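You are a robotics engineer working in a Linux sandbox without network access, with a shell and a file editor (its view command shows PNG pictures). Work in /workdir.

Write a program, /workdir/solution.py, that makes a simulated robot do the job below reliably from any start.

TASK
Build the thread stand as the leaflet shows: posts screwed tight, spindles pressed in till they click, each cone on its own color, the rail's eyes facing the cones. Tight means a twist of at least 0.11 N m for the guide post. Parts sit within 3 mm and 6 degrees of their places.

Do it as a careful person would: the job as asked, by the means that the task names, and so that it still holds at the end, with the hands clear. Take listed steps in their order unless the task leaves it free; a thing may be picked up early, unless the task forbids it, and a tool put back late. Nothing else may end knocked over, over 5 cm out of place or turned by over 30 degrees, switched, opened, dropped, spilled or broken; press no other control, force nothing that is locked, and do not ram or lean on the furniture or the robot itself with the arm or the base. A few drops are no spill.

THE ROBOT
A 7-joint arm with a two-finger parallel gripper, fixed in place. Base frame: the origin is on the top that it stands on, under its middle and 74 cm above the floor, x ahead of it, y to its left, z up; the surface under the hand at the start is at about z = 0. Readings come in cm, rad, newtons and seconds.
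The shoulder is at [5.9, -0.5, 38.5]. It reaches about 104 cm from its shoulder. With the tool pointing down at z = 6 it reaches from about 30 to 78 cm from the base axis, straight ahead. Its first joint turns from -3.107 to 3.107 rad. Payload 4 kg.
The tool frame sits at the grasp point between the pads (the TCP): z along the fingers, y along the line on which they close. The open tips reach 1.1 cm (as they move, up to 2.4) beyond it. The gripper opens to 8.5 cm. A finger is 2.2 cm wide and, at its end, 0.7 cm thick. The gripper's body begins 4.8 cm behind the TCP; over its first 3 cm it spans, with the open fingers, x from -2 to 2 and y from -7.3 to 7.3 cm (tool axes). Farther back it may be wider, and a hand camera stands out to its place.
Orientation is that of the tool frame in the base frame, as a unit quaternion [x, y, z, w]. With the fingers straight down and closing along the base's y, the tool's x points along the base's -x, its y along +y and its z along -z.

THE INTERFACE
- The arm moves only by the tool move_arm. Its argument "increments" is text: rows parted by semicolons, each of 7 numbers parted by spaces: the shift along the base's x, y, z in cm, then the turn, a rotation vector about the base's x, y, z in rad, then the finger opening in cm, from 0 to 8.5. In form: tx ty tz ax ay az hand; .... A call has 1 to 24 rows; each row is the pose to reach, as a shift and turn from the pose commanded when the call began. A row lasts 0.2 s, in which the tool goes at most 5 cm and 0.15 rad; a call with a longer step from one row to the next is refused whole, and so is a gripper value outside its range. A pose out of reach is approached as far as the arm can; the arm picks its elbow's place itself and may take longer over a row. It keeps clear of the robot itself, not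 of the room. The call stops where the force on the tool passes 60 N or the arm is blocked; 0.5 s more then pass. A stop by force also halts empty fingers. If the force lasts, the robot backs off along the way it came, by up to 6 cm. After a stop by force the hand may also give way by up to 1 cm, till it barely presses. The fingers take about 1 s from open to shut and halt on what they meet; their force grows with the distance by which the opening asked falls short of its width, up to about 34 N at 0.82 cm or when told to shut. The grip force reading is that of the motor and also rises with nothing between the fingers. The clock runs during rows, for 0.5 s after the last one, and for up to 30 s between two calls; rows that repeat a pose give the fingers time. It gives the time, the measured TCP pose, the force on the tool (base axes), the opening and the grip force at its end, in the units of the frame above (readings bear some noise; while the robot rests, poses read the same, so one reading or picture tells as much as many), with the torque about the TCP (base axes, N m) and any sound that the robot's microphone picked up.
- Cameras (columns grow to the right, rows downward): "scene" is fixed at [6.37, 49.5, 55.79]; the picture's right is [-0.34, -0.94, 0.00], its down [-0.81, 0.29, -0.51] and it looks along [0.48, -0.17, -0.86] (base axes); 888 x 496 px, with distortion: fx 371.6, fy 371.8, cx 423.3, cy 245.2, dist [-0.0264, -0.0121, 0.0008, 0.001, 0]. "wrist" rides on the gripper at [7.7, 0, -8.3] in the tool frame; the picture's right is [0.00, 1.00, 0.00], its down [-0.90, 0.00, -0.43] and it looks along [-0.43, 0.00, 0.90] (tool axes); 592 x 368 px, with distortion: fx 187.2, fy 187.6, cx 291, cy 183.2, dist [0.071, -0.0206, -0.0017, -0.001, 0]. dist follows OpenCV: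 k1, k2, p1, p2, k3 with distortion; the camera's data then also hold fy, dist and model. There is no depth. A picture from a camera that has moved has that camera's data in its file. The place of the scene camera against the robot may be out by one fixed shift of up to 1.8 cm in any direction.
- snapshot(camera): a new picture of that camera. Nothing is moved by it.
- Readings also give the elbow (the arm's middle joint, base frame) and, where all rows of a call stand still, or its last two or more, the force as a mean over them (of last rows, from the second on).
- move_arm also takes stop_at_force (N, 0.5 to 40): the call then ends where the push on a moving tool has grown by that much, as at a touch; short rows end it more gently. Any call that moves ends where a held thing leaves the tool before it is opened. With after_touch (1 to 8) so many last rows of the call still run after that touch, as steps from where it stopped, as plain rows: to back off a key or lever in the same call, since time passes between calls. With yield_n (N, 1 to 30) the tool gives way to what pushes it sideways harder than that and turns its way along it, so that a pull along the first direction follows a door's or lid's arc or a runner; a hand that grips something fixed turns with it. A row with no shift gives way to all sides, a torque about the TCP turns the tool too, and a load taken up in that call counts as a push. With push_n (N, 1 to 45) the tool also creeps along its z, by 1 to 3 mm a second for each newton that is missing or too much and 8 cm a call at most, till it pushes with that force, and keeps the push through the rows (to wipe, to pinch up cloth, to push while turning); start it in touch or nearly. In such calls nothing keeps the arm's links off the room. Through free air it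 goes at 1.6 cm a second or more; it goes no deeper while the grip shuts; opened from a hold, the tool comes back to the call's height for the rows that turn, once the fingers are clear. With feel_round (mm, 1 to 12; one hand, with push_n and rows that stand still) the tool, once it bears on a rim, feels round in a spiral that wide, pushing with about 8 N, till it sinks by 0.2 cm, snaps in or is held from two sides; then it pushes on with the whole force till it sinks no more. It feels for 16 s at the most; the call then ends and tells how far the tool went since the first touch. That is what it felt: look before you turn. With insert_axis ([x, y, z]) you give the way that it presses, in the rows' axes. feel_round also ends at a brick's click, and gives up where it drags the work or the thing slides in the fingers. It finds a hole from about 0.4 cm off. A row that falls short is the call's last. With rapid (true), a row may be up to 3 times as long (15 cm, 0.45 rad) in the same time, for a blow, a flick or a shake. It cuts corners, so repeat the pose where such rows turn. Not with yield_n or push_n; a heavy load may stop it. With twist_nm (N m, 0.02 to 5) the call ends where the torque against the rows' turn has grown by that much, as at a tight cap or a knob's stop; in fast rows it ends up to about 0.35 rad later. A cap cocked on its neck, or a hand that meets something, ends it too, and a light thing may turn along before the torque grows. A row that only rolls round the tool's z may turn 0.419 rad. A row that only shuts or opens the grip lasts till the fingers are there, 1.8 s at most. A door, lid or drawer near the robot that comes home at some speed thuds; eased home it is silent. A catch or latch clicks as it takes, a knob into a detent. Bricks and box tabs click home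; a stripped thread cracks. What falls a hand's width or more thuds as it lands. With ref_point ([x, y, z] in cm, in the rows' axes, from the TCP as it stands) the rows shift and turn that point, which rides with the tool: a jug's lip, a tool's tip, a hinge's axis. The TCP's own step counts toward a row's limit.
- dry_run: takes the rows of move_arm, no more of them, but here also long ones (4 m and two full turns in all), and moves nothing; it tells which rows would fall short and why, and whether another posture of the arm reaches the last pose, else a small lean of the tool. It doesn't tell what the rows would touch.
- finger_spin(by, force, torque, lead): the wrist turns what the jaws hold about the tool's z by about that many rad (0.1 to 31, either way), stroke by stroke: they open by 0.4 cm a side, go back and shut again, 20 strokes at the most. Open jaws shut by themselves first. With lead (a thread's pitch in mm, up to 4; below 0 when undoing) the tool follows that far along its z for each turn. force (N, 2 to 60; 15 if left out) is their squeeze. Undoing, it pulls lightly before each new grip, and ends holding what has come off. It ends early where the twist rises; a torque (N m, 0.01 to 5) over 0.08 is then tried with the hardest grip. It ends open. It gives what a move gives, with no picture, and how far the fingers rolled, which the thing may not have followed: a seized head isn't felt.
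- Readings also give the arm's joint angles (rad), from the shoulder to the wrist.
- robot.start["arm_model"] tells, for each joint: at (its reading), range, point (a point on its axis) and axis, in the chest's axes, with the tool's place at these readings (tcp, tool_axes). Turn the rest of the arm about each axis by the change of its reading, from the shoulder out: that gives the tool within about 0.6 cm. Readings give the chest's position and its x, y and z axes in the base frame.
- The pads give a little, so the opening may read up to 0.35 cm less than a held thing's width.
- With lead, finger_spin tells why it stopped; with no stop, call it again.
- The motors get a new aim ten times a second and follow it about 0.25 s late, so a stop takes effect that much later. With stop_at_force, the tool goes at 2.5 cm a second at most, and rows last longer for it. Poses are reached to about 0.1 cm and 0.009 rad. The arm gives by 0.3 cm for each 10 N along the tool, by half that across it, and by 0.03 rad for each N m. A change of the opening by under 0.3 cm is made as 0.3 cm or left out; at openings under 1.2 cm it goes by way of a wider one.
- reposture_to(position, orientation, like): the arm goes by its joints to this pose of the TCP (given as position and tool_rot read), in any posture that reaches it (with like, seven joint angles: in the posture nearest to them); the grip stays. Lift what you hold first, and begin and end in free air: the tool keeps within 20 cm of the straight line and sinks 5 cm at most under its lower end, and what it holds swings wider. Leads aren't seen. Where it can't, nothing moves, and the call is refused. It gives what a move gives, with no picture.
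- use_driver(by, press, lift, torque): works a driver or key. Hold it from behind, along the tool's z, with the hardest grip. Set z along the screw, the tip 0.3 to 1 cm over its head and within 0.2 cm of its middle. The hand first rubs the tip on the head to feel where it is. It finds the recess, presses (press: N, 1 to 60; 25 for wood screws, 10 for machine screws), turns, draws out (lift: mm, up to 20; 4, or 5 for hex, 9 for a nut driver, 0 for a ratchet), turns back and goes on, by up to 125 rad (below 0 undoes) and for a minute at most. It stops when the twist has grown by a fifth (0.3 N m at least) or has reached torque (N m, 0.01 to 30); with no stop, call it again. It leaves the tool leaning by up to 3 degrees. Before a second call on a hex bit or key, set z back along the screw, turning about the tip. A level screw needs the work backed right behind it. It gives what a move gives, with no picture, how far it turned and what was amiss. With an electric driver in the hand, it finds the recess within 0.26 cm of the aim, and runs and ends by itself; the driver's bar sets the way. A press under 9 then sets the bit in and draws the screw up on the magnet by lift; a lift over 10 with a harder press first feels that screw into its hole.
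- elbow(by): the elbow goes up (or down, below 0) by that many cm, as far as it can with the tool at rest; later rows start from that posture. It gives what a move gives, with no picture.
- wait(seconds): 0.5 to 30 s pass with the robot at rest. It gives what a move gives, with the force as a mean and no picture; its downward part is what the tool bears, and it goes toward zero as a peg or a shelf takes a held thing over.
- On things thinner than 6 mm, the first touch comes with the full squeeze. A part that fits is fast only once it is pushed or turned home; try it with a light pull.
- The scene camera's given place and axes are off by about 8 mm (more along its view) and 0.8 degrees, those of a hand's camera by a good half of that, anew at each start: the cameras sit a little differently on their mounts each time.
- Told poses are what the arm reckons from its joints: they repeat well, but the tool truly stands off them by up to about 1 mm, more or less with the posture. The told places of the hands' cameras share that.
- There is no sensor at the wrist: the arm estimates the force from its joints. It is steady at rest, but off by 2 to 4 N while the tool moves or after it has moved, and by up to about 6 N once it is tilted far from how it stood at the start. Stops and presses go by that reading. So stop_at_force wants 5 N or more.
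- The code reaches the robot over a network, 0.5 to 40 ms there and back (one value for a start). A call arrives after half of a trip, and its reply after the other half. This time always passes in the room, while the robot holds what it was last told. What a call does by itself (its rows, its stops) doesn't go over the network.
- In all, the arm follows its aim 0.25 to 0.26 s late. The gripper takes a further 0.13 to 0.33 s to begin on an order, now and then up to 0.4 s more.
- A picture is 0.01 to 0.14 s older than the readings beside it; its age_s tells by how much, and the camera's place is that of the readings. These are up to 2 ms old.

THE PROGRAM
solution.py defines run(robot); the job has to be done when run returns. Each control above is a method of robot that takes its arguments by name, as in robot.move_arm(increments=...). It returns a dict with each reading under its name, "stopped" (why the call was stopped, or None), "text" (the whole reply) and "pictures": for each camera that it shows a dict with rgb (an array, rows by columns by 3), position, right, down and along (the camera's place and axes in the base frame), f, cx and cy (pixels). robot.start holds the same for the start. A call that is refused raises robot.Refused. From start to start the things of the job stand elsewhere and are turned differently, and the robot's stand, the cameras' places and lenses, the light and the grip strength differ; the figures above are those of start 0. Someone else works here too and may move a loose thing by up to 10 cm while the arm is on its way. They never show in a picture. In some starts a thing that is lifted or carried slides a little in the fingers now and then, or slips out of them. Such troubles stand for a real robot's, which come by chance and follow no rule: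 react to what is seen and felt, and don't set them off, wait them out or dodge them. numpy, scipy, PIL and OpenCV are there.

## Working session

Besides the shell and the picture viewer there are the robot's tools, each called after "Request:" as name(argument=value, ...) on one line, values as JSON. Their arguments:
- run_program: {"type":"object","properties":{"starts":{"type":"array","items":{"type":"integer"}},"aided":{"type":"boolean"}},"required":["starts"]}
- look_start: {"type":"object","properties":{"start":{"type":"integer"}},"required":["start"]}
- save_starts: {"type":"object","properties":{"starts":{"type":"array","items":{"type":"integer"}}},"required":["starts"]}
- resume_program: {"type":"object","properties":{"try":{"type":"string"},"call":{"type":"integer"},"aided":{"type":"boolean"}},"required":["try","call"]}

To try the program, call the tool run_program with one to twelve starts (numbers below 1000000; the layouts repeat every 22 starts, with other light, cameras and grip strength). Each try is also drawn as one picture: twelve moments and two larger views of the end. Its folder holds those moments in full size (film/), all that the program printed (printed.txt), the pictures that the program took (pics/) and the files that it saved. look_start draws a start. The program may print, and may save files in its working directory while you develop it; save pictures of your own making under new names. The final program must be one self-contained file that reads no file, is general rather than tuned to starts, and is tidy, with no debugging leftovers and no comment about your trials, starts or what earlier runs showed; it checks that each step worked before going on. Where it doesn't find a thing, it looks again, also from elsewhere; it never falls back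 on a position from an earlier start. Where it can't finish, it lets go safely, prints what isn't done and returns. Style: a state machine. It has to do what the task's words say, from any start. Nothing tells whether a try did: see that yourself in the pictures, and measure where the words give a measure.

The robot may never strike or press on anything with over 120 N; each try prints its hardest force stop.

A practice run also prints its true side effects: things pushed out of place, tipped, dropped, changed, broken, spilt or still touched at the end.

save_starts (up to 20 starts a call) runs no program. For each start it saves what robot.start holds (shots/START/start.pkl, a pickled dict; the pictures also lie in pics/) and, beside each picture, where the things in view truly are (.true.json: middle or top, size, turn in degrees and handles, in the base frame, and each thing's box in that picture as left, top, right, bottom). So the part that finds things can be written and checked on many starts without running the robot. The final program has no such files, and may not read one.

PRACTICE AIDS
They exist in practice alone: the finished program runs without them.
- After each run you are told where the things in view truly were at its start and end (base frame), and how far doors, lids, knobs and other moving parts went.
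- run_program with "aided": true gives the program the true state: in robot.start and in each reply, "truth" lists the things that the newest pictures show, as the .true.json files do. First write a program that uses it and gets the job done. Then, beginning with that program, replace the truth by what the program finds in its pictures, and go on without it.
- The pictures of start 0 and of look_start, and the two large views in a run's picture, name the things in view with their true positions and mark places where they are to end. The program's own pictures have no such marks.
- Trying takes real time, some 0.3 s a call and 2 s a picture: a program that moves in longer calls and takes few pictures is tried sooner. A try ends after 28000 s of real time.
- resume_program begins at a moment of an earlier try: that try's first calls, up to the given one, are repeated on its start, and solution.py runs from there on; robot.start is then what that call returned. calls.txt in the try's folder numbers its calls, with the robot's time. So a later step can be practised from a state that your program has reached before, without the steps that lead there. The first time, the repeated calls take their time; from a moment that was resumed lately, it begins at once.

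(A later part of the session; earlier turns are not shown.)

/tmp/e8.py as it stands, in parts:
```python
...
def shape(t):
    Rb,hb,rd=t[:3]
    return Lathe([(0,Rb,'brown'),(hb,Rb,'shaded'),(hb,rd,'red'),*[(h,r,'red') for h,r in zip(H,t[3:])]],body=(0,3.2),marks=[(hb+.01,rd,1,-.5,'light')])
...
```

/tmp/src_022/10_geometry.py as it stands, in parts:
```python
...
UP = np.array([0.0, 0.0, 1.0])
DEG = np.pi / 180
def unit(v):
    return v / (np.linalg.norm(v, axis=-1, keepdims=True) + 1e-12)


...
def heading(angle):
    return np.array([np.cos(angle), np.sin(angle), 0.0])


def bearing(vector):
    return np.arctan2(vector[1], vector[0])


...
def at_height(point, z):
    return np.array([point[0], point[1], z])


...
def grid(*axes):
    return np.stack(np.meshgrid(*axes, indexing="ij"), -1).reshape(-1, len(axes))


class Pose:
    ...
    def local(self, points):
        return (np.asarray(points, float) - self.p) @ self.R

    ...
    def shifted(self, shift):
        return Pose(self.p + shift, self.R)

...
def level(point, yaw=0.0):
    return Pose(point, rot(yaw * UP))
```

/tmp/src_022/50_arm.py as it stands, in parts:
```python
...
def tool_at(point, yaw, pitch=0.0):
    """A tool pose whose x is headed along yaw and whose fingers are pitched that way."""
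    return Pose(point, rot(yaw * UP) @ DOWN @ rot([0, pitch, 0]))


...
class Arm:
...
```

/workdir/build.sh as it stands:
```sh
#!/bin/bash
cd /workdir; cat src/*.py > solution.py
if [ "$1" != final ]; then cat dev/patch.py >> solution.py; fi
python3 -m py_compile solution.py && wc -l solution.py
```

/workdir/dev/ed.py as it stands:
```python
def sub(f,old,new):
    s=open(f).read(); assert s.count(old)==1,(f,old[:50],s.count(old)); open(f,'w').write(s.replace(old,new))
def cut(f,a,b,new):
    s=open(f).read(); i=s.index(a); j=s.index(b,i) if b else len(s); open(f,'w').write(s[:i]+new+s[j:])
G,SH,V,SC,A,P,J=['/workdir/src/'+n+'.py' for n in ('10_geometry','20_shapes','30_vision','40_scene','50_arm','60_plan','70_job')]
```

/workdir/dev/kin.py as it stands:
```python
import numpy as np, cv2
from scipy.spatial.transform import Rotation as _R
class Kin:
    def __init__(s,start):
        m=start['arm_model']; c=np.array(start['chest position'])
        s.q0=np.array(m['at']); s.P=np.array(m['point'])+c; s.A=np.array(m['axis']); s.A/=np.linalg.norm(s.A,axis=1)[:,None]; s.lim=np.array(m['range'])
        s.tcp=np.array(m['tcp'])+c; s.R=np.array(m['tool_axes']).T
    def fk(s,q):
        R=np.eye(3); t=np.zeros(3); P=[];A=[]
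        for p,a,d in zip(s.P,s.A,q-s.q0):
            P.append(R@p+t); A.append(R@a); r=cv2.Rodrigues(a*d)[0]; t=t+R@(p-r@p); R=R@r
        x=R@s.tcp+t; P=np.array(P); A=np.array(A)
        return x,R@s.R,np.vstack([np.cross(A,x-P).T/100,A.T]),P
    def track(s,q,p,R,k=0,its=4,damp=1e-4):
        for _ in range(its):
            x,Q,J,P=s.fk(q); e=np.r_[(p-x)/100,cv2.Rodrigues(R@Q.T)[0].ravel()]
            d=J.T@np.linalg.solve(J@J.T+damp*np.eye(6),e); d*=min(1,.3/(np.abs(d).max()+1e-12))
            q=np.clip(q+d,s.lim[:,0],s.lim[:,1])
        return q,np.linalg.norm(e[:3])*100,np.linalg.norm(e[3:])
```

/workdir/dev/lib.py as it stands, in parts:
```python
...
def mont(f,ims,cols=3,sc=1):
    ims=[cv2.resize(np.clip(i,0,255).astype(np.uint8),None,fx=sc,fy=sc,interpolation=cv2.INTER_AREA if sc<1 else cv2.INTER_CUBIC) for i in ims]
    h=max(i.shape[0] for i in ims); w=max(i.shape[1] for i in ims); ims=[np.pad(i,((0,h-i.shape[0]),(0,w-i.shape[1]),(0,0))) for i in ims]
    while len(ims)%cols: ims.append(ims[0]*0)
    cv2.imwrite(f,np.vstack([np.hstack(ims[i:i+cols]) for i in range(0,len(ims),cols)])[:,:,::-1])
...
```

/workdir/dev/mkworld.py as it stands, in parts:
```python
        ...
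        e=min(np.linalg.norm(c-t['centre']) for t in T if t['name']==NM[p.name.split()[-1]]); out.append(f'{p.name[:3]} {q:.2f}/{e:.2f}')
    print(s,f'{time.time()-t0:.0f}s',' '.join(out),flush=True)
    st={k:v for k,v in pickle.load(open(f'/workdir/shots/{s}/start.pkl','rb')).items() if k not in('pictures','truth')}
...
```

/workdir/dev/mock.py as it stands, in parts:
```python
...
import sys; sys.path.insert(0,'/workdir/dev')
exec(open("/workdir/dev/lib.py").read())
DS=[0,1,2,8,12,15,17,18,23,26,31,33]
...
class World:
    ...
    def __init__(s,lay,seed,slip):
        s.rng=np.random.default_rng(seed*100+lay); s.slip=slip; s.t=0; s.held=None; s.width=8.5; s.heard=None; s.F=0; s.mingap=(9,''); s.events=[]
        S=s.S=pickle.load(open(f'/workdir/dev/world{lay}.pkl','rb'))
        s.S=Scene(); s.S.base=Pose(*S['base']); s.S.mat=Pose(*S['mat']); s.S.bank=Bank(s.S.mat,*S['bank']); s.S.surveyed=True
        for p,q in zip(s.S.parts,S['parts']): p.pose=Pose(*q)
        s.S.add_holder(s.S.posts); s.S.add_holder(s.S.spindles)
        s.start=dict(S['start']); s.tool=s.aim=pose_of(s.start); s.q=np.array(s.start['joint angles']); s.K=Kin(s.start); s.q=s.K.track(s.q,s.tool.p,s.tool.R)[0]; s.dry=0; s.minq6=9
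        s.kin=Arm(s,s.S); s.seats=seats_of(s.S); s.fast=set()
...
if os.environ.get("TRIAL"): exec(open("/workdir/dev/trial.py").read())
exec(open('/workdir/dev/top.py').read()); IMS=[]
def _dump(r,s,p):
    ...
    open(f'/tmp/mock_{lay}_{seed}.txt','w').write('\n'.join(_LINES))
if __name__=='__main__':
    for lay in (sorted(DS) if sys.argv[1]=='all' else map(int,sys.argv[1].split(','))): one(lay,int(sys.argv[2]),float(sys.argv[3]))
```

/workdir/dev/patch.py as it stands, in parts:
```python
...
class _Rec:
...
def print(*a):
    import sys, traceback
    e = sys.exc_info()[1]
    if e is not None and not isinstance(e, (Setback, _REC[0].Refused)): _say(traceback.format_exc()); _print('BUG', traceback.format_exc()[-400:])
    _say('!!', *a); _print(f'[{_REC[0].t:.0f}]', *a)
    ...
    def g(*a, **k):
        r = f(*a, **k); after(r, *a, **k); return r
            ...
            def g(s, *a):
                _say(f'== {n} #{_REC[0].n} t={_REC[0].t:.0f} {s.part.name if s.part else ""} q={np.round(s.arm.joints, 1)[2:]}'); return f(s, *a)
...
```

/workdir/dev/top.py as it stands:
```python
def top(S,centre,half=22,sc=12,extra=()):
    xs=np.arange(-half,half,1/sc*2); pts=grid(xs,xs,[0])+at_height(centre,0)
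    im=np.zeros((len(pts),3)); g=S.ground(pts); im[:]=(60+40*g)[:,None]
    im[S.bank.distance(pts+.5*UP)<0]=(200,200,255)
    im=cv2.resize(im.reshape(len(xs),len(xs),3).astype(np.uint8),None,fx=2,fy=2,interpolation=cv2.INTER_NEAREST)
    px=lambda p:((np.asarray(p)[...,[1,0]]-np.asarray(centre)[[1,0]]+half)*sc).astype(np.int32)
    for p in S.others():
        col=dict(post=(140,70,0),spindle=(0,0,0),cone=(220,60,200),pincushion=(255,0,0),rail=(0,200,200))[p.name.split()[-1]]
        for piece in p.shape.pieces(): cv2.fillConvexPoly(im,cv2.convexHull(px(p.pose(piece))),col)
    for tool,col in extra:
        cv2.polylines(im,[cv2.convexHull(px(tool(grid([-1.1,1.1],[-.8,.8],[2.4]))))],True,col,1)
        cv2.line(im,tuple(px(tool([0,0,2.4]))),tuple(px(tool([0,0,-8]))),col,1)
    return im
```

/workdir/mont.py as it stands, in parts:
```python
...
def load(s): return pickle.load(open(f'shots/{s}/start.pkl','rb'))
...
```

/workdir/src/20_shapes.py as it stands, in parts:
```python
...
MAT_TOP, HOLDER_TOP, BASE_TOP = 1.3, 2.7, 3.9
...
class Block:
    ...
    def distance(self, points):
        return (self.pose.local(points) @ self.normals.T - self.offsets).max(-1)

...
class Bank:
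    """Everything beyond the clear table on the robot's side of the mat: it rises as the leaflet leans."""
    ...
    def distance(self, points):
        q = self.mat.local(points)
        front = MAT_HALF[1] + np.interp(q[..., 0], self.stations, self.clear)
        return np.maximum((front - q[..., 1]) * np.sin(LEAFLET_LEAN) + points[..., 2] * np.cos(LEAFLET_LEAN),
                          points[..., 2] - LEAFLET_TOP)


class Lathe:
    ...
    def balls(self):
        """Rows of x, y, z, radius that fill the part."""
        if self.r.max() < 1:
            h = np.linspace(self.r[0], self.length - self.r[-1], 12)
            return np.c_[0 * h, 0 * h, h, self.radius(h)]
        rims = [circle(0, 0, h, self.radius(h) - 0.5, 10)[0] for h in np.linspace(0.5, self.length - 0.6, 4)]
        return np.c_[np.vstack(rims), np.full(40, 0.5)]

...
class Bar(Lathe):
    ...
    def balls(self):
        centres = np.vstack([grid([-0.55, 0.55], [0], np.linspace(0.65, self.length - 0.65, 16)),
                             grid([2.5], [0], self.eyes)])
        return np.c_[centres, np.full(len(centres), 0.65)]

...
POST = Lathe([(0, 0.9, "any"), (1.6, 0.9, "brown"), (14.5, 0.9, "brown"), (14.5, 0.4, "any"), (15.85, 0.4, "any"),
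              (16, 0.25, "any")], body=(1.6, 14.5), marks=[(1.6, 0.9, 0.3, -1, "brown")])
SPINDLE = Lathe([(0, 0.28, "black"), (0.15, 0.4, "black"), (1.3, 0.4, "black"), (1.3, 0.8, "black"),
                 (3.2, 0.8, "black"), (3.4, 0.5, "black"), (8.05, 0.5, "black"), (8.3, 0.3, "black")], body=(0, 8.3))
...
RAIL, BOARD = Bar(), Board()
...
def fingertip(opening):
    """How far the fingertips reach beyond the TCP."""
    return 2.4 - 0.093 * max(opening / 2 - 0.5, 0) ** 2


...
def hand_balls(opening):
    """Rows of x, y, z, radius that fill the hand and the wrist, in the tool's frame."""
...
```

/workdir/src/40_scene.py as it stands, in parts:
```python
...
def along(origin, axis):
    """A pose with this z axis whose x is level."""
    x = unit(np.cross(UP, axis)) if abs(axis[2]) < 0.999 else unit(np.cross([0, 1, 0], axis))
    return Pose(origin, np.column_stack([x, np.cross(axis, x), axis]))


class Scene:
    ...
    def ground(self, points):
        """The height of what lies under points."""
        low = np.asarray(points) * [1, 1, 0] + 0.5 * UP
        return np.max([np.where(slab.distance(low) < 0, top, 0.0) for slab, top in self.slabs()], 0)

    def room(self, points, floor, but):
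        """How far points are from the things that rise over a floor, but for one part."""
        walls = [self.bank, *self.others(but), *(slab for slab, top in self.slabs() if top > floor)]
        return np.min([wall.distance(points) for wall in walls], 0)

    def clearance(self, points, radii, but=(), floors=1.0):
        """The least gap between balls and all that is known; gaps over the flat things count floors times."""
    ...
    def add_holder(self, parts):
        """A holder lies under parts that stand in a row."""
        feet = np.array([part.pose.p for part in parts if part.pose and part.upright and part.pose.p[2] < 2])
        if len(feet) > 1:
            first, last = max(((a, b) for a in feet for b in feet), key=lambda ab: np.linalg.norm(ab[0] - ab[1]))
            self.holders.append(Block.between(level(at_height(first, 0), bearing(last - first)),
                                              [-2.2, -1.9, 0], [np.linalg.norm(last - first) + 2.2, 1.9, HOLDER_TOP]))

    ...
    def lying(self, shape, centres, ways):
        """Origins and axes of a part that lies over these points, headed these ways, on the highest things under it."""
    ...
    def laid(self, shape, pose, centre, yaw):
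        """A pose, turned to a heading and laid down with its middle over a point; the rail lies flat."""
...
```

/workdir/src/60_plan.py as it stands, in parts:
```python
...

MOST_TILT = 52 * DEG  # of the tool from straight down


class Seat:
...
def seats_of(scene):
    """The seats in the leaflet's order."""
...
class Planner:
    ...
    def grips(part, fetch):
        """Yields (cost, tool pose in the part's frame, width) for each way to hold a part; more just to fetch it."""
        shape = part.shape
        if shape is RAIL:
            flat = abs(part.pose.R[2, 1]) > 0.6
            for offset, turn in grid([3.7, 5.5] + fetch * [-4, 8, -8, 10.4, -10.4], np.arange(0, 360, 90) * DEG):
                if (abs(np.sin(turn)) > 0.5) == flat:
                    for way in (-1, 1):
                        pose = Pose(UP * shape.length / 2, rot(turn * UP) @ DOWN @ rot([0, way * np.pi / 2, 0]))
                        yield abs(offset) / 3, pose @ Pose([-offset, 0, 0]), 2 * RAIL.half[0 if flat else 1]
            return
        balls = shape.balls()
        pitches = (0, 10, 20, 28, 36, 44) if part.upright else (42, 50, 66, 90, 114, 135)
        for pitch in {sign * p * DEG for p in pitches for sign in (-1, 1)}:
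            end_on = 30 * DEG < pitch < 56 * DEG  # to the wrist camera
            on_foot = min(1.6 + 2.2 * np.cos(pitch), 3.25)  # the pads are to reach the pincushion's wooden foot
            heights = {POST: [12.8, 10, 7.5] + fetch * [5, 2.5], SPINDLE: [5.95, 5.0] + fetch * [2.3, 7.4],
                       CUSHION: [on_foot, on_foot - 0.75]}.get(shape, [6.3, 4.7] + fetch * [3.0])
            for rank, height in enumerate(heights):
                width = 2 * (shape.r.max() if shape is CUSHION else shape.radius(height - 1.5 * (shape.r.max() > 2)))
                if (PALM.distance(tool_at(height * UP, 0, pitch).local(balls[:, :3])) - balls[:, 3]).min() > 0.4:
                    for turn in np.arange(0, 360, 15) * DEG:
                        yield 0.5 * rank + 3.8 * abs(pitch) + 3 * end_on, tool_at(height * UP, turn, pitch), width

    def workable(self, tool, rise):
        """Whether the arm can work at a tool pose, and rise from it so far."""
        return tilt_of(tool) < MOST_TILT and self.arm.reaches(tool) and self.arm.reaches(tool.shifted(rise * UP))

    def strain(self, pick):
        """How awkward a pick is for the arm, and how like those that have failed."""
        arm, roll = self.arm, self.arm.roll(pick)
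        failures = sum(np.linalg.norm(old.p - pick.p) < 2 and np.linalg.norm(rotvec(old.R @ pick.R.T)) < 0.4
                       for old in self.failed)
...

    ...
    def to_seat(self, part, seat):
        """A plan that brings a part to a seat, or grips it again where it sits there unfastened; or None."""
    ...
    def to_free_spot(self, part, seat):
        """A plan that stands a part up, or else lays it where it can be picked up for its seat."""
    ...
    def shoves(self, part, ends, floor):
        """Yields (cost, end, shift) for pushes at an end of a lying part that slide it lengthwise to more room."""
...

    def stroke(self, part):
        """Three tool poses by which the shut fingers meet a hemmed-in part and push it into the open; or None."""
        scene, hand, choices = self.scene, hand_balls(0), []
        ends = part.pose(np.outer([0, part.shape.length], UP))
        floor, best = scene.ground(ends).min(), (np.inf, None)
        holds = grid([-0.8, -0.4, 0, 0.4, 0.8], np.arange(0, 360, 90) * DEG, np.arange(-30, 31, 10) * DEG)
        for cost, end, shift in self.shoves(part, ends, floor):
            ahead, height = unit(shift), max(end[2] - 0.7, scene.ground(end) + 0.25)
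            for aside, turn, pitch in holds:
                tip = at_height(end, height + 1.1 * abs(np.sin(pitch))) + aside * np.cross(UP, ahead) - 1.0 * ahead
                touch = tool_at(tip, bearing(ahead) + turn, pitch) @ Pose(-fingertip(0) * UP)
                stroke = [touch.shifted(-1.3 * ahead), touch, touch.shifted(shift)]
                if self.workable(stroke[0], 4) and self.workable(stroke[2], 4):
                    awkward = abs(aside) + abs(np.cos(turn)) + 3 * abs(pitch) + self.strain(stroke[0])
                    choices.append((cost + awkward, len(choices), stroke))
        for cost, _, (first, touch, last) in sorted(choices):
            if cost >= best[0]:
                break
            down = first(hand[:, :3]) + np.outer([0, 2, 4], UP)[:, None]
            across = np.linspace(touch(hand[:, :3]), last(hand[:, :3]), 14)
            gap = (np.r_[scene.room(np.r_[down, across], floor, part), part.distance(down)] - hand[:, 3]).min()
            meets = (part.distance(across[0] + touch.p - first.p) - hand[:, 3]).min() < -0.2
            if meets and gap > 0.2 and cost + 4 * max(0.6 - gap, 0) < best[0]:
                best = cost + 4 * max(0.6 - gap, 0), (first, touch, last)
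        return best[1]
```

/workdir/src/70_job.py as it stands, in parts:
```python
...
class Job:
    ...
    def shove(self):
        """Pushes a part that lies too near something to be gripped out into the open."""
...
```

```bash
cd /workdir && pkill -f mock.py; python3 - <<'E'
exec(open('/workdir/dev/ed.py').read())
sub(P,"fetch * [-4, 8, -8, 10.4, -10.4], np.arange(0, 360, 90) * DEG):","fetch * [-4, 6.2, -6.2, 10.4, -10.4], QUARTERS):")
sub(P,"MOST_TILT = 52 * DEG  # of the tool from straight down\n","MOST_TILT = 52 * DEG  # of the tool from straight down\nQUARTERS = np.arange(4) * np.pi / 2\n")
s=open(P).read(); i=s.index('    def stroke(')
s=s[:i]+'''    def stroke(self, part):
        """Three tool poses by which the shut fingers meet a hemmed-in part and push it into the open; or None."""
        scene, hand = self.scene, hand_balls(0)
        ends = part.pose(np.outer([0, part.shape.length], UP))
        floor, least, best = scene.ground(ends).min(), np.inf, None
        for cost, end, shift in sorted(self.shoves(part, ends, floor), key=lambda shove: shove[0]):
            ahead, height = unit(shift), max(end[2] - 0.7, scene.ground(end) + 0.25)
            for aside, turn, pitch in grid([0, -0.4, 0.4, -0.8, 0.8], QUARTERS, np.arange(-30, 31, 10) * DEG):
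                total = cost + abs(aside) + abs(np.cos(turn)) + 3 * abs(pitch)
                if total >= least:
                    continue
                tip = at_height(end, height + 1.1 * abs(np.sin(pitch))) + aside * np.cross(UP, ahead) - ahead
                touch = tool_at(tip, bearing(ahead) + turn, pitch) @ Pose(-fingertip(0) * UP)
                first, last = touch.shifted(-1.3 * ahead), touch.shifted(shift)
                if not (self.workable(first, 4) and self.workable(last, 4)):
                    continue
                down = first(hand[:, :3]) + np.outer([0, 2, 4], UP)[:, None]
                across = np.linspace(touch(hand[:, :3]), last(hand[:, :3]), 14)
                gap = (np.r_[scene.room(np.r_[down, across], floor, part), part.distance(down)] - hand[:, 3]).min()
                meets = (part.distance(across[0] + 1.3 * ahead) - hand[:, 3]).min() < -0.2
                total += self.strain(first) + 4 * max(0.6 - gap, 0)
                if meets and gap > 0.2 and total < least:
                    least, best = total, (first, touch, last)
        return best
'''
open(P,'w').write(s)
E
(OMP_NUM_THREADS=1 TRIAL=1 timeout 560 python3 -u dev/mock.py 0,1,2 0 0 > /tmp/m1.txt 2>&1 &) ; OMP_NUM_THREADS=1 timeout 550 python3 dev/mock.py 18 0 0 2>&1 | grep RESULT | cut -c1-200; grep -A1 "make_plan.*rail" /tmp/mock_18_0.txt; sleep 200; cut -c1-700 /tmp/m1.txt
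```

```text
RESULT 18 0 OK gap (0.09, 'ground', 251) dry 40 q6 0.44 []
== make_plan #216 t=501 rail q=[ 0.5  1.6 -0.3  1.1  0.6]
   plan roll 97 tilt 3 hold [-0.   -2.07  7.6 ] -> seated False [26.51 66.45  1.95] roll 2 tilt 0
--
== make_plan #244 t=536 rail q=[ 0.2  1.   0.4  1.2 -2.2]
   plan roll 3 tilt 0 hold [-0.   -1.86 15.3 ] -> seated True [53.72 24.69 18.9 ] roll -88 tilt 0
--- layout 0 seed 0
[spindle to holder True] shoves 1; [guide post to base True] shoves 1; [spindle to holder True] shoves 1; [rail to base True] shoves 4; [spindle to base True] [545] shove: there is no way to grip the spindle
[553] shove: there is no way to grip the spindle
OUT OF TIME
real 81s cpu 82s calls 451 robot 562 {'snapshot': 0, 'dry_run': 1, 'move_arm': 3, 'elbow': 0}
RESULT 0 0 FAIL 10 a guide post screwed onto its stud gap (0.15, 'ground', 175) dry 97 q6 0.24 ['shove spindle', 'shove guide post', 'shove spindle', 'shove rail', 'shove spindle']
--- layout 1 seed 0
[rail to base True] shoves 1; [spindle to base True] shoves 1; [guide post to base True] [248] shove: there is no way to grip the guide post
[259] shove: there is no way to grip the guide post
[269] shove: there is no way to grip the guide post
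[278] shove: there is no way to grip the guide post
shoves 4; [spindle to holder True] shoves 1; [rail to base True] shoves 2; [spindle to holder True] shoves 1; OUT OF TIME
real 62s cpu 143s calls 463 robot 562 {'snapshot': 0, 'dry_run': 1, 'move_arm': 4, 'elbow': 0}
RESULT 1 0 FAIL 10 a guide post screwed onto its stud gap (0.06, 'ground', 263) dry 101 q6 0.21 ['shove rail', 'shove spindle', 'shove guide post', 'shove spindle', 'shove rail', 'shove spindle']
--- layout 2 seed 0
[spindle to holder True] [130] shove: there is no way to grip the spindle
[139] shove: there is no way to grip the spindle
[148] shove: there is no way to grip the spindle
shoves 4; [guide post to base True] [218] shove: there is no way to grip the guide post
shoves 2; [rail to base True] shoves 1; [guide post to base True] 
```

View /workdir/v/strokes.png

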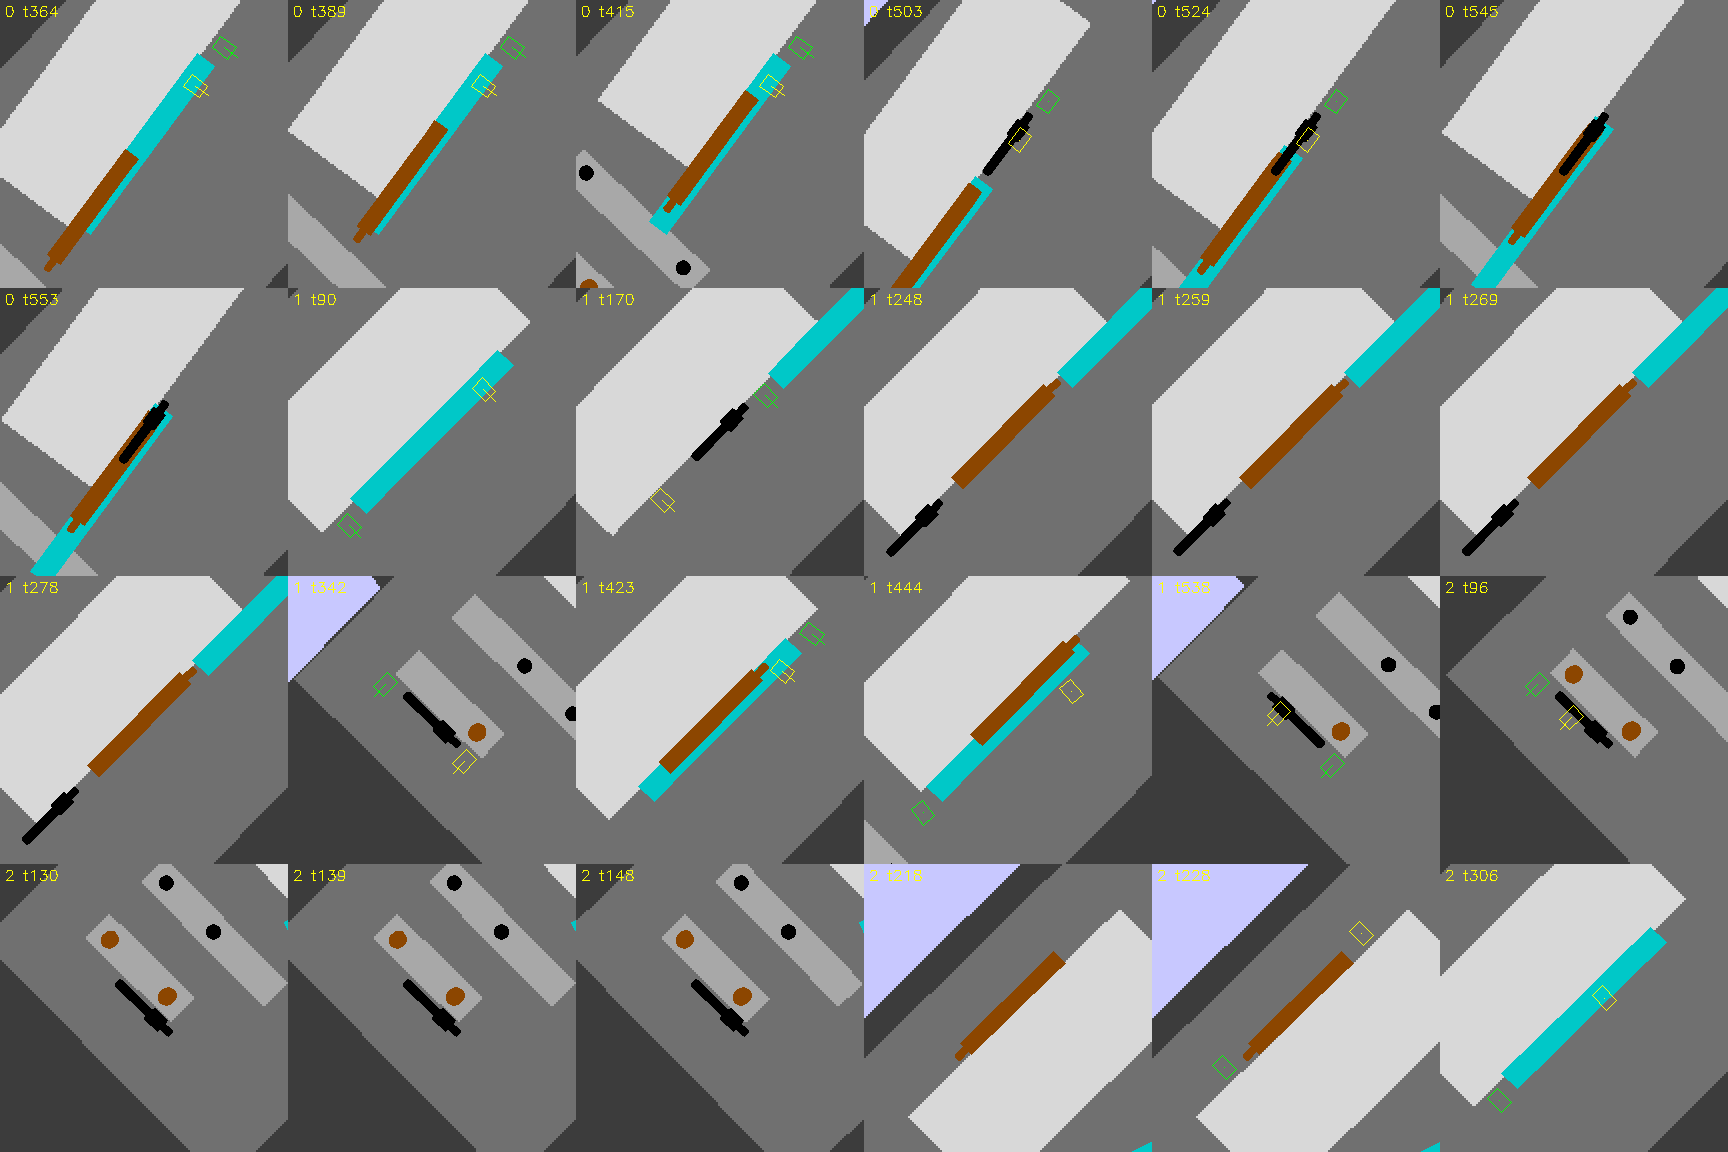

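```bash
ls -t /tmp/stroke_*.pkl | head -40 | tr '\n' ' '
```

```text
/tmp/stroke_2_306.pkl /tmp/stroke_2_228.pkl /tmp/stroke_2_218.pkl /tmp/stroke_2_148.pkl /tmp/stroke_2_139.pkl /tmp/stroke_2_130.pkl /tmp/stroke_2_96.pkl /tmp/stroke_1_538.pkl /tmp/stroke_1_444.pkl /tmp/stroke_1_423.pkl /tmp/stroke_1_342.pkl /tmp/stroke_1_278.pkl /tmp/stroke_1_269.pkl /tmp/stroke_1_259.pkl /tmp/stroke_1_248.pkl /tmp/stroke_1_170.pkl /tmp/stroke_1_90.pkl /tmp/stroke_0_553.pkl /tmp/stroke_0_545.pkl /tmp/stroke_0_524.pkl /tmp/stroke_0_503.pkl /tmp/stroke_0_415.pkl /tmp/stroke_0_389.pkl /tmp/stroke_0_364.pkl /tmp/stroke_0_343.pkl /tmp/stroke_0_256.pkl /tmp/stroke_0_181.pkl /tmp/stroke_0_98.pkl /tmp/stroke_2_472.pkl /tmp/stroke_2_416.pkl /tmp/stroke_2_407.pkl /tmp/stroke_2_398.pkl /tmp/stroke_2_388.pkl /tmp/stroke_17_549.pkl /tmp/stroke_17_465.pkl /tmp/stroke_17_375.pkl /tmp/stroke_15_535.pkl /tmp/stroke_17_305.pkl /tmp/stroke_15_508.pkl /tmp/stroke_15_439.pkl 
```

```bash
cd /workdir && pkill -f mock.py; cat > dev/sweep.py <<'E'
"""a part rolled against a wall at a realistic stage: can it be freed?  python3 dev/sweep.py seed count"""
exec(open('/workdir/dev/lib.py').read()); exec(open('/workdir/dev/top.py').read())
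DS=[0,1,2,8,12,15,17,18,23,26,31,33]
class Rb: pass
def world(lay,k):
    d=pickle.load(open(f'/workdir/dev/world{lay}.pkl','rb')); S=Scene(); S.base=Pose(*d['base']); S.mat=Pose(*d['mat']); S.bank=Bank(S.mat,*d['bank']); S.surveyed=True
    for p,q in zip(S.parts,d['parts']): p.pose=Pose(*q)
    S.add_holder(S.posts); S.add_holder(S.spindles); seats=seats_of(S); order=[*S.posts,*S.spindles,*S.cones.values(),S.cushion,S.rail]
    for seat,p in list(zip(seats,order))[:k]:
        z={POST:0,SPINDLE:-1.25}.get(p.shape,seat.home); pt=S.base([*seat.place,z]); p.pose=Pose(pt); p.home=p.done=True
    rb=Rb(); rb.start=d['start']; arm=Arm(rb,S)
    return S,arm,Planner(arm),seats[k],order[k]
def case(seed):
    rng=np.random.default_rng(seed); lay=rng.choice(DS); k=rng.choice([0,1,0,1,2,3,4,2,3,4,5,6,7,8,9]); S,arm,P,seat,part=world(lay,k); b=part.shape.balls()
    for _ in range(500):
        t=rng.random(); c=(1-t)*part.middle+t*S.base([*seat.place,0])+rng.normal(0,6,3); c[2]=0
        yaw=S.base.yaw+rng.integers(4)*np.pi/2+rng.normal(0,.02)*(rng.random()<.5); o,a=S.lying(part.shape,c[None],heading(yaw)[None]); pose=along(o[0],a[0])
        if part.shape is RAIL and rng.random()<.5: pose=pose@level([0,0,0],np.pi)
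        if (S.ground(pose(b[:,:3]))!=MAT_TOP).any() or S.clearance(pose(b[:,:3])+.12*UP,b[:,3],[part],10)<0: continue
        side=unit(np.cross(UP,pose.axis))*rng.choice([-.05,.05]); hit=False
        for _ in range(200):
            pose=pose.shifted(side); q=pose(b[:,:3])
            if S.ground(q).min()<MAT_TOP: break
            if (S.room(q,MAT_TOP,part)-b[:,3]).min()<0.0: pose=pose.shifted(-side*rng.choice([1,1,1,8,20])); hit=True; break
        if hit: break
    part.pose=pose; return lay,k,S,arm,P,seat,part
if __name__=='__main__':
  ims=[]; tot={}
  seeds=map(int,sys.argv[1].split(',')) if len(sys.argv)<3 else range(int(sys.argv[1]),int(sys.argv[1])+int(sys.argv[2]))
  for seed in seeds:
    lay,k,S,arm,P,seat,part=case(seed); t0=time.time(); res='many'; log=[]
    for n in range(5):
        if P.to_seat(part,seat) or P.to_free_spot(part,seat): res=f'ok{n}'; break
        st=P.stroke(part); log.append(top(S,part.middle,18,7,[(st[0],(0,255,0)),(st[2],(255,255,0))] if st else [])); cv2.putText(log[-1],f'{seed} L{lay} k{k} n{n}',(4,16),0,.5,(255,255,0))
        if st is None: res=f'none{n}'; break
        P.failed.append(st[0]); b=part.shape.balls(); d=st[2].p-st[1].p
        for _ in range(40):
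            nx=part.pose.shifted(d/40); g=lambda p:(S.room(p(b[:,:3]),MAT_TOP,part)-b[:,3]).min()
            if g(nx)<-.25: break
            part.pose=nx
        if S.ground(part.middle)<MAT_TOP: part.pose=S.laid(part.shape,part.pose,part.middle,bearing(part.pose.axis))
    tot[res]=tot.get(res,0)+1
    if res[:2]!='ok' or len(sys.argv)<3: print(seed,lay,k,part.name,res,S.base.local(part.middle).round(1),f'{time.time()-t0:.0f}s',flush=True); ims+=log[:3]; ims and mont(f'/workdir/v/sweep{sys.argv[1][:4]}.png',ims[-28:],7)
  print(tot)
E
(OMP_NUM_THREADS=1 timeout 570 python3 dev/sweep.py 1000 90 > /tmp/w1.txt 2>&1 &) ; OMP_NUM_THREADS=1 timeout 570 python3 dev/sweep.py 2000 90 2>&1 | cut -c1-150; cat /tmp/w1.txt | cut -c1-150
```

```text
2000 2 3 spindle many [-7.8 -6.4 -1.8] 39s
2007 12 6 yellow cone many [11.5 -8.  -0.3] 19s
2013 15 2 spindle none1 [-7.2  9.8 -1.8] 20s
2034 15 0 guide post many [-22.1  -1.6  -1.7] 22s
2064 15 4 spindle many [-11.3  -4.8  -1.8] 34s
2070 17 1 guide post many [-7.2 10.5 -1.7] 38s
2086 12 1 guide post none2 [-3.8 10.  -1.7] 26s
{'many': 5, 'ok1': 23, 'ok0': 59, 'none1': 1, 'ok2': 1, 'none2': 1}
1024 17 2 spindle none1 [-9.1  9.8 -1.9] 13s
1052 18 2 spindle none0 [-7.2  9.8 -1.7] 9s
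1076 15 3 spindle many [14.4 -4.7 -1.8] 25s
1079 1 9 rail many [ 3.4 12.2 -1.9] 19s
1087 15 2 spindle none1 [-15.1  -0.7  -1.8] 14s
{'ok0': 63, 'ok1': 21, 'none1': 2, 'none0': 1, 'ok4': 1, 'many': 2}
```

```bash
cd /workdir && python3 -c "
import cv2,numpy as np
a,b=cv2.imread('v/sweep2000.png'),cv2.imread('v/sweep1000.png'); cv2.imwrite('v/a.png',np.vstack([a,b]))"
```

```text
(no output)
```

View /workdir/v/a.png

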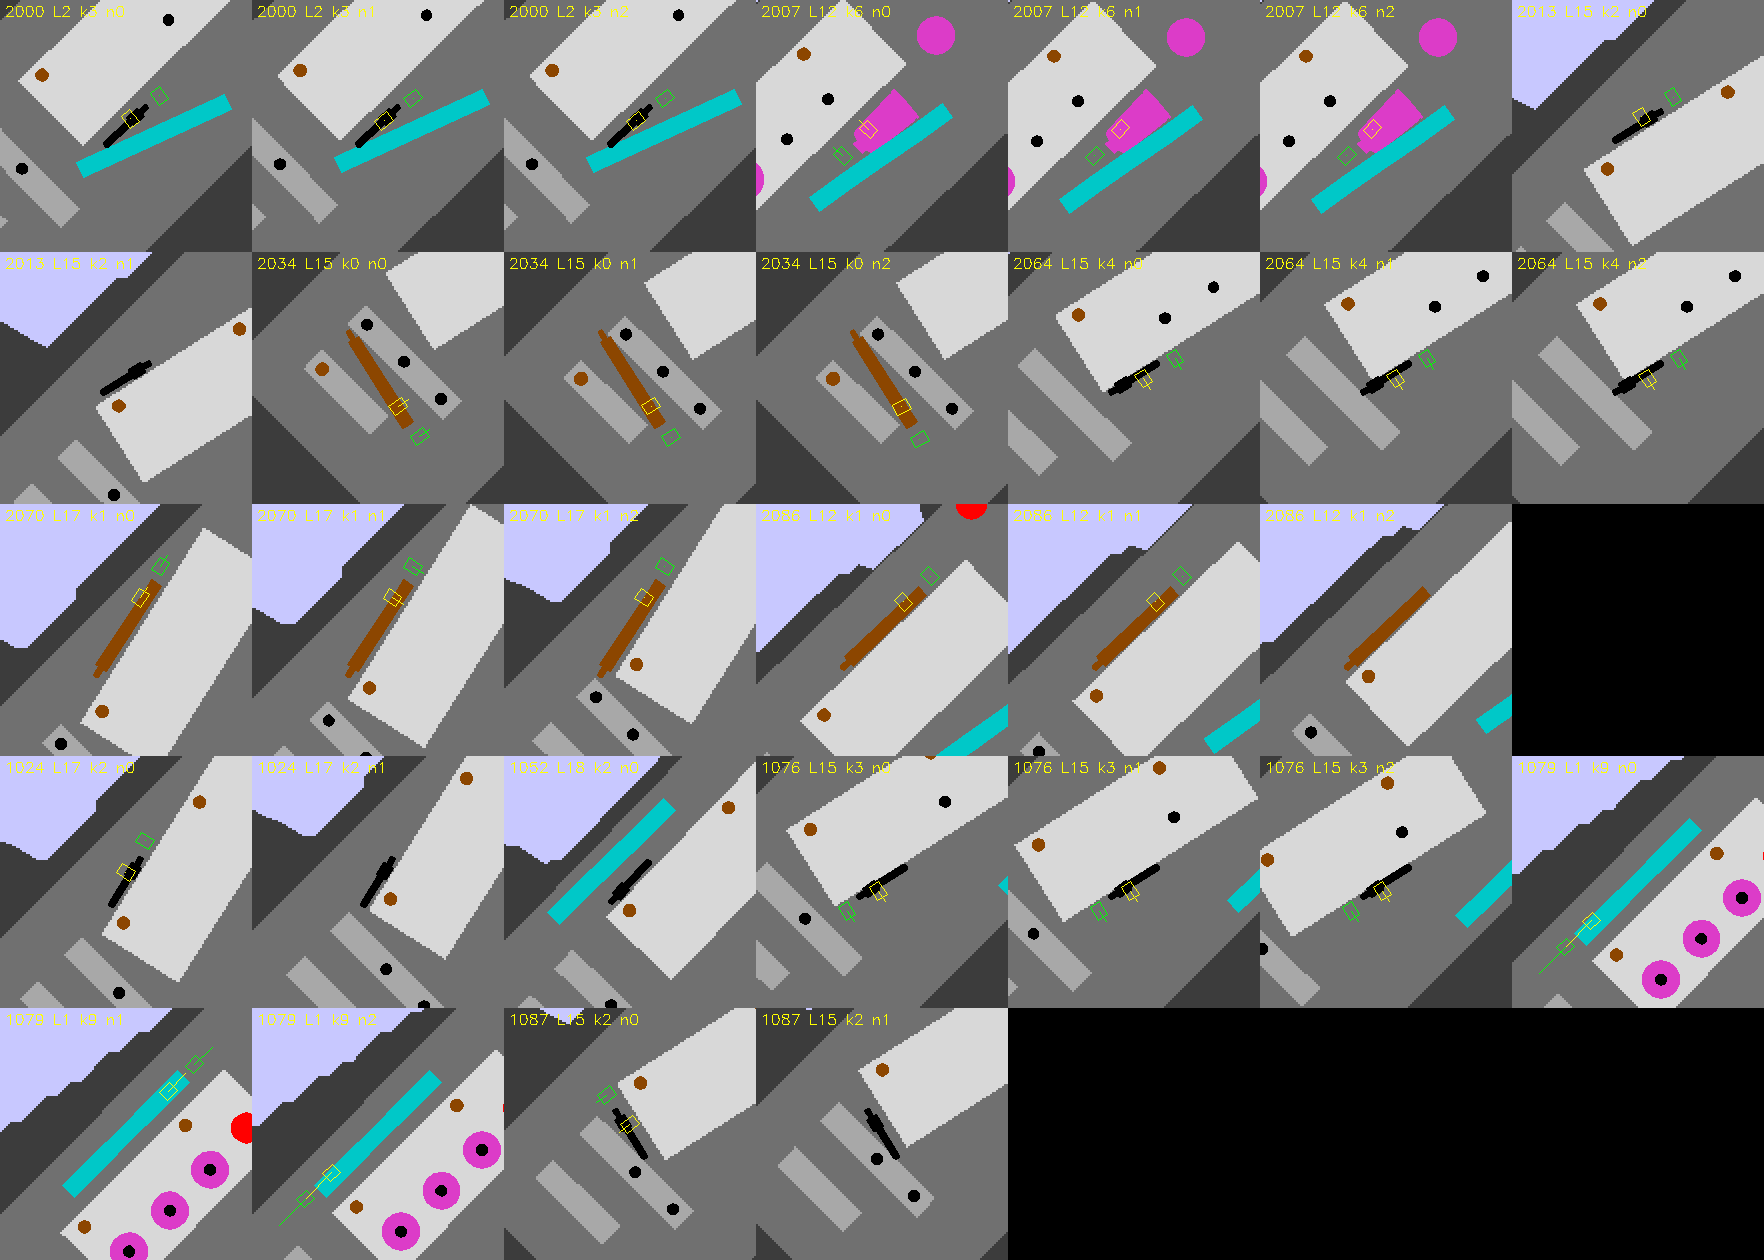

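```bash
cd /workdir && (OMP_NUM_THREADS=1 ROLL=1 timeout 570 python3 -u dev/mock.py all 11 0.2 > /tmp/m1.txt 2>&1 &) ; OMP_NUM_THREADS=1 STAY=0.3 SLIDE=0.5 timeout 570 python3 -u dev/mock.py all 1 0.1 2>&1 | grep "RESULT\|BUG" | cut -c1-260; sleep 100; grep "RESULT\|BUG" /tmp/m1.txt | cut -c1-260
```

```text
RESULT 0 1 OK gap (0.06, 'ground', 155) dry 49 q6 0.21 ['stay spindle', 'slip spindle lying z2.0', 'stay spindle']
RESULT 1 1 OK gap (0.17, 'ground', 178) dry 50 q6 0.40 ['slide guide post 2.2', 'stay spindle', 'stay yellow cone']
RESULT 2 1 OK gap (-0.08, 'ground', 211) dry 42 q6 0.28 ['stay spindle', 'slide rail 0.8']
RESULT 8 1 OK gap (0.02, 'ground', 291) dry 72 q6 0.37 ['stay guide post', 'stay spindle', 'stay pink cone', 'stay yellow cone', 'slide yellow cone 1.3', 'stay blue cone', 'slip blue cone up z6.0', 'slip blue cone lying z4.6', 'stay blue cone']
RESULT 12 1 OK gap (0.28, 'ground', 248) dry 38 q6 0.44 ['stay guide post', 'stay spindle', 'stay pink cone']
RESULT 15 1 OK gap (0.24, 'ground', 302) dry 47 q6 0.34 ['stay guide post', 'slip pink cone up z6.0', 'stay blue cone']
RESULT 17 1 OK gap (0.18, 'ground', 305) dry 49 q6 0.22 ['slide spindle 2.8', 'stay spindle', 'stay pink cone', 'slip yellow cone up z8.6']
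RESULT 18 1 OK gap (0.03, 'ground', 347) dry 57 q6 0.32 ['stay spindle', 'slip spindle lying z4.5', 'stay spindle', 'stay yellow cone']
RESULT 23 1 OK gap (0.13, 'ground', 154) dry 57 q6 0.40 ['stay spindle', 'stay pink cone', 'stay yellow cone', 'stay blue cone']
RESULT 26 1 OK gap (-0.5, 'spindle', 164) dry 35 q6 0.38 ['slide yellow cone 3.0']
RESULT 31 1 OK gap (0.1, 'ground', 248) dry 39 q6 0.40 ['stay guide post']
RESULT 33 1 OK gap (0.14, 'ground', 217) dry 51 q6 0.41 ['stay spindle', 'slip pink cone up z6.0', 'stay blue cone']
RESULT 0 11 OK gap (0.15, 'ground', 248) dry 40 q6 0.27 ['slip pink cone lying z3.6']
RESULT 1 11 OK gap (0.08, 'guide post', 99) dry 89 q6 0.33 ['slip rolled spindle lying z4.6', 'slip spindle lying z4.5', 'slip rolled spindle lying z2.0', 'slip rolled spindle lying z4.1', 'slip yellow cone up z6.0']
RESULT 2 11 OK gap (0.03, 'ground', 432) dry 84 q6 0.05 ['slip rolled guide post lying z3.2', 'slip rolled spindle lying z4.6', 'slip spindle lying z4.6']
RESULT 8 11 OK gap (0.13, 'ground', 378) dry 82 q6 0.20 ['slip rolled spindle lying z3.4', 'slip spindle lying z4.6', 'slip yellow cone lying z6.2']
RESULT 12 11 OK gap (0.0, 'guide post', 120) dry 55 q6 0.25 ['slip rolled spindle lying z4.6', 'slip rolled spindle lying z3.4']
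RESULT 15 11 OK gap (0.05, 'ground', 343) dry 59 q6 0.32 ['slip rolled pink cone lying z3.6', 'slip yellow cone up z6.0', 'slip rail lying z2.0']
RESULT 17 11 OK gap (0.12, 'ground', 382) dry 87 q6 0.21 ['slip spindle lying z4.6', 'slip rolled spindle lying z2.0', 'slip yellow cone lying z6.2', 'slip rolled blue cone lying z3.6']
RESULT 18 11 OK gap (0.07, 'spindle', 167) dry 56 q6 0.44 ['slip rolled spindle lying z3.6', 'slip rolled spindle lying z4.6']
RESULT 23 11 OK gap (0.09, 'rail', 507) dry 93 q6 0.21 ['slip rolled guide post lying z3.6', 'slip spindle lying z3.4', 'slip yellow cone up z6.0', 'slip rail lying z2.0']
RESULT 26 11 OK gap (0.09, 'spindle', 119) dry 78 q6 0.24 ['slip rolled guide post lying z4.8', 'slip rolled guide post lying z2.2', 'slip guide post lying z2.2']
```

```bash
cd /workdir && ls runs | awk -F_start '{a[$1]=a[$1]" "$2"("$2%22")"} END{for(k in a) print k":"a[k]}' | sort | tail -9; ./build.sh; awk 'length>120' src/*.py
```

```text
014: 0(0) 1(1) 12(12) 15(15) 17(17) 18(18) 2(2) 23(1) 26(4) 31(9) 33(11) 8(8)
015: 8(8)
016: 8(8)
017: 1(1) 2(2) 5(5) 8(8)
018: 0(0) 1(1) 11(11) 15(15) 17(17) 2(2) 5(5) 6(6)
019: 1(1) 10(10) 11(11) 12(12) 13(13) 2(2) 3(3) 4(4) 5(5) 7(7) 8(8) 9(9)
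020: 44(0) 45(1) 49(5) 50(6) 58(14) 59(15) 60(16) 61(17) 62(18) 63(19) 64(20) 65(21)
021: 1(1) 13(13) 44(0) 45(1) 5(5) 50(6) 59(15) 60(16) 62(18) 65(21) 7(7) 8(8)
022: 0(0) 1(1) 10(10) 11(11) 2(2) 3(3) 4(4) 5(5) 6(6) 7(7) 8(8) 9(9)
2144 solution.py
```

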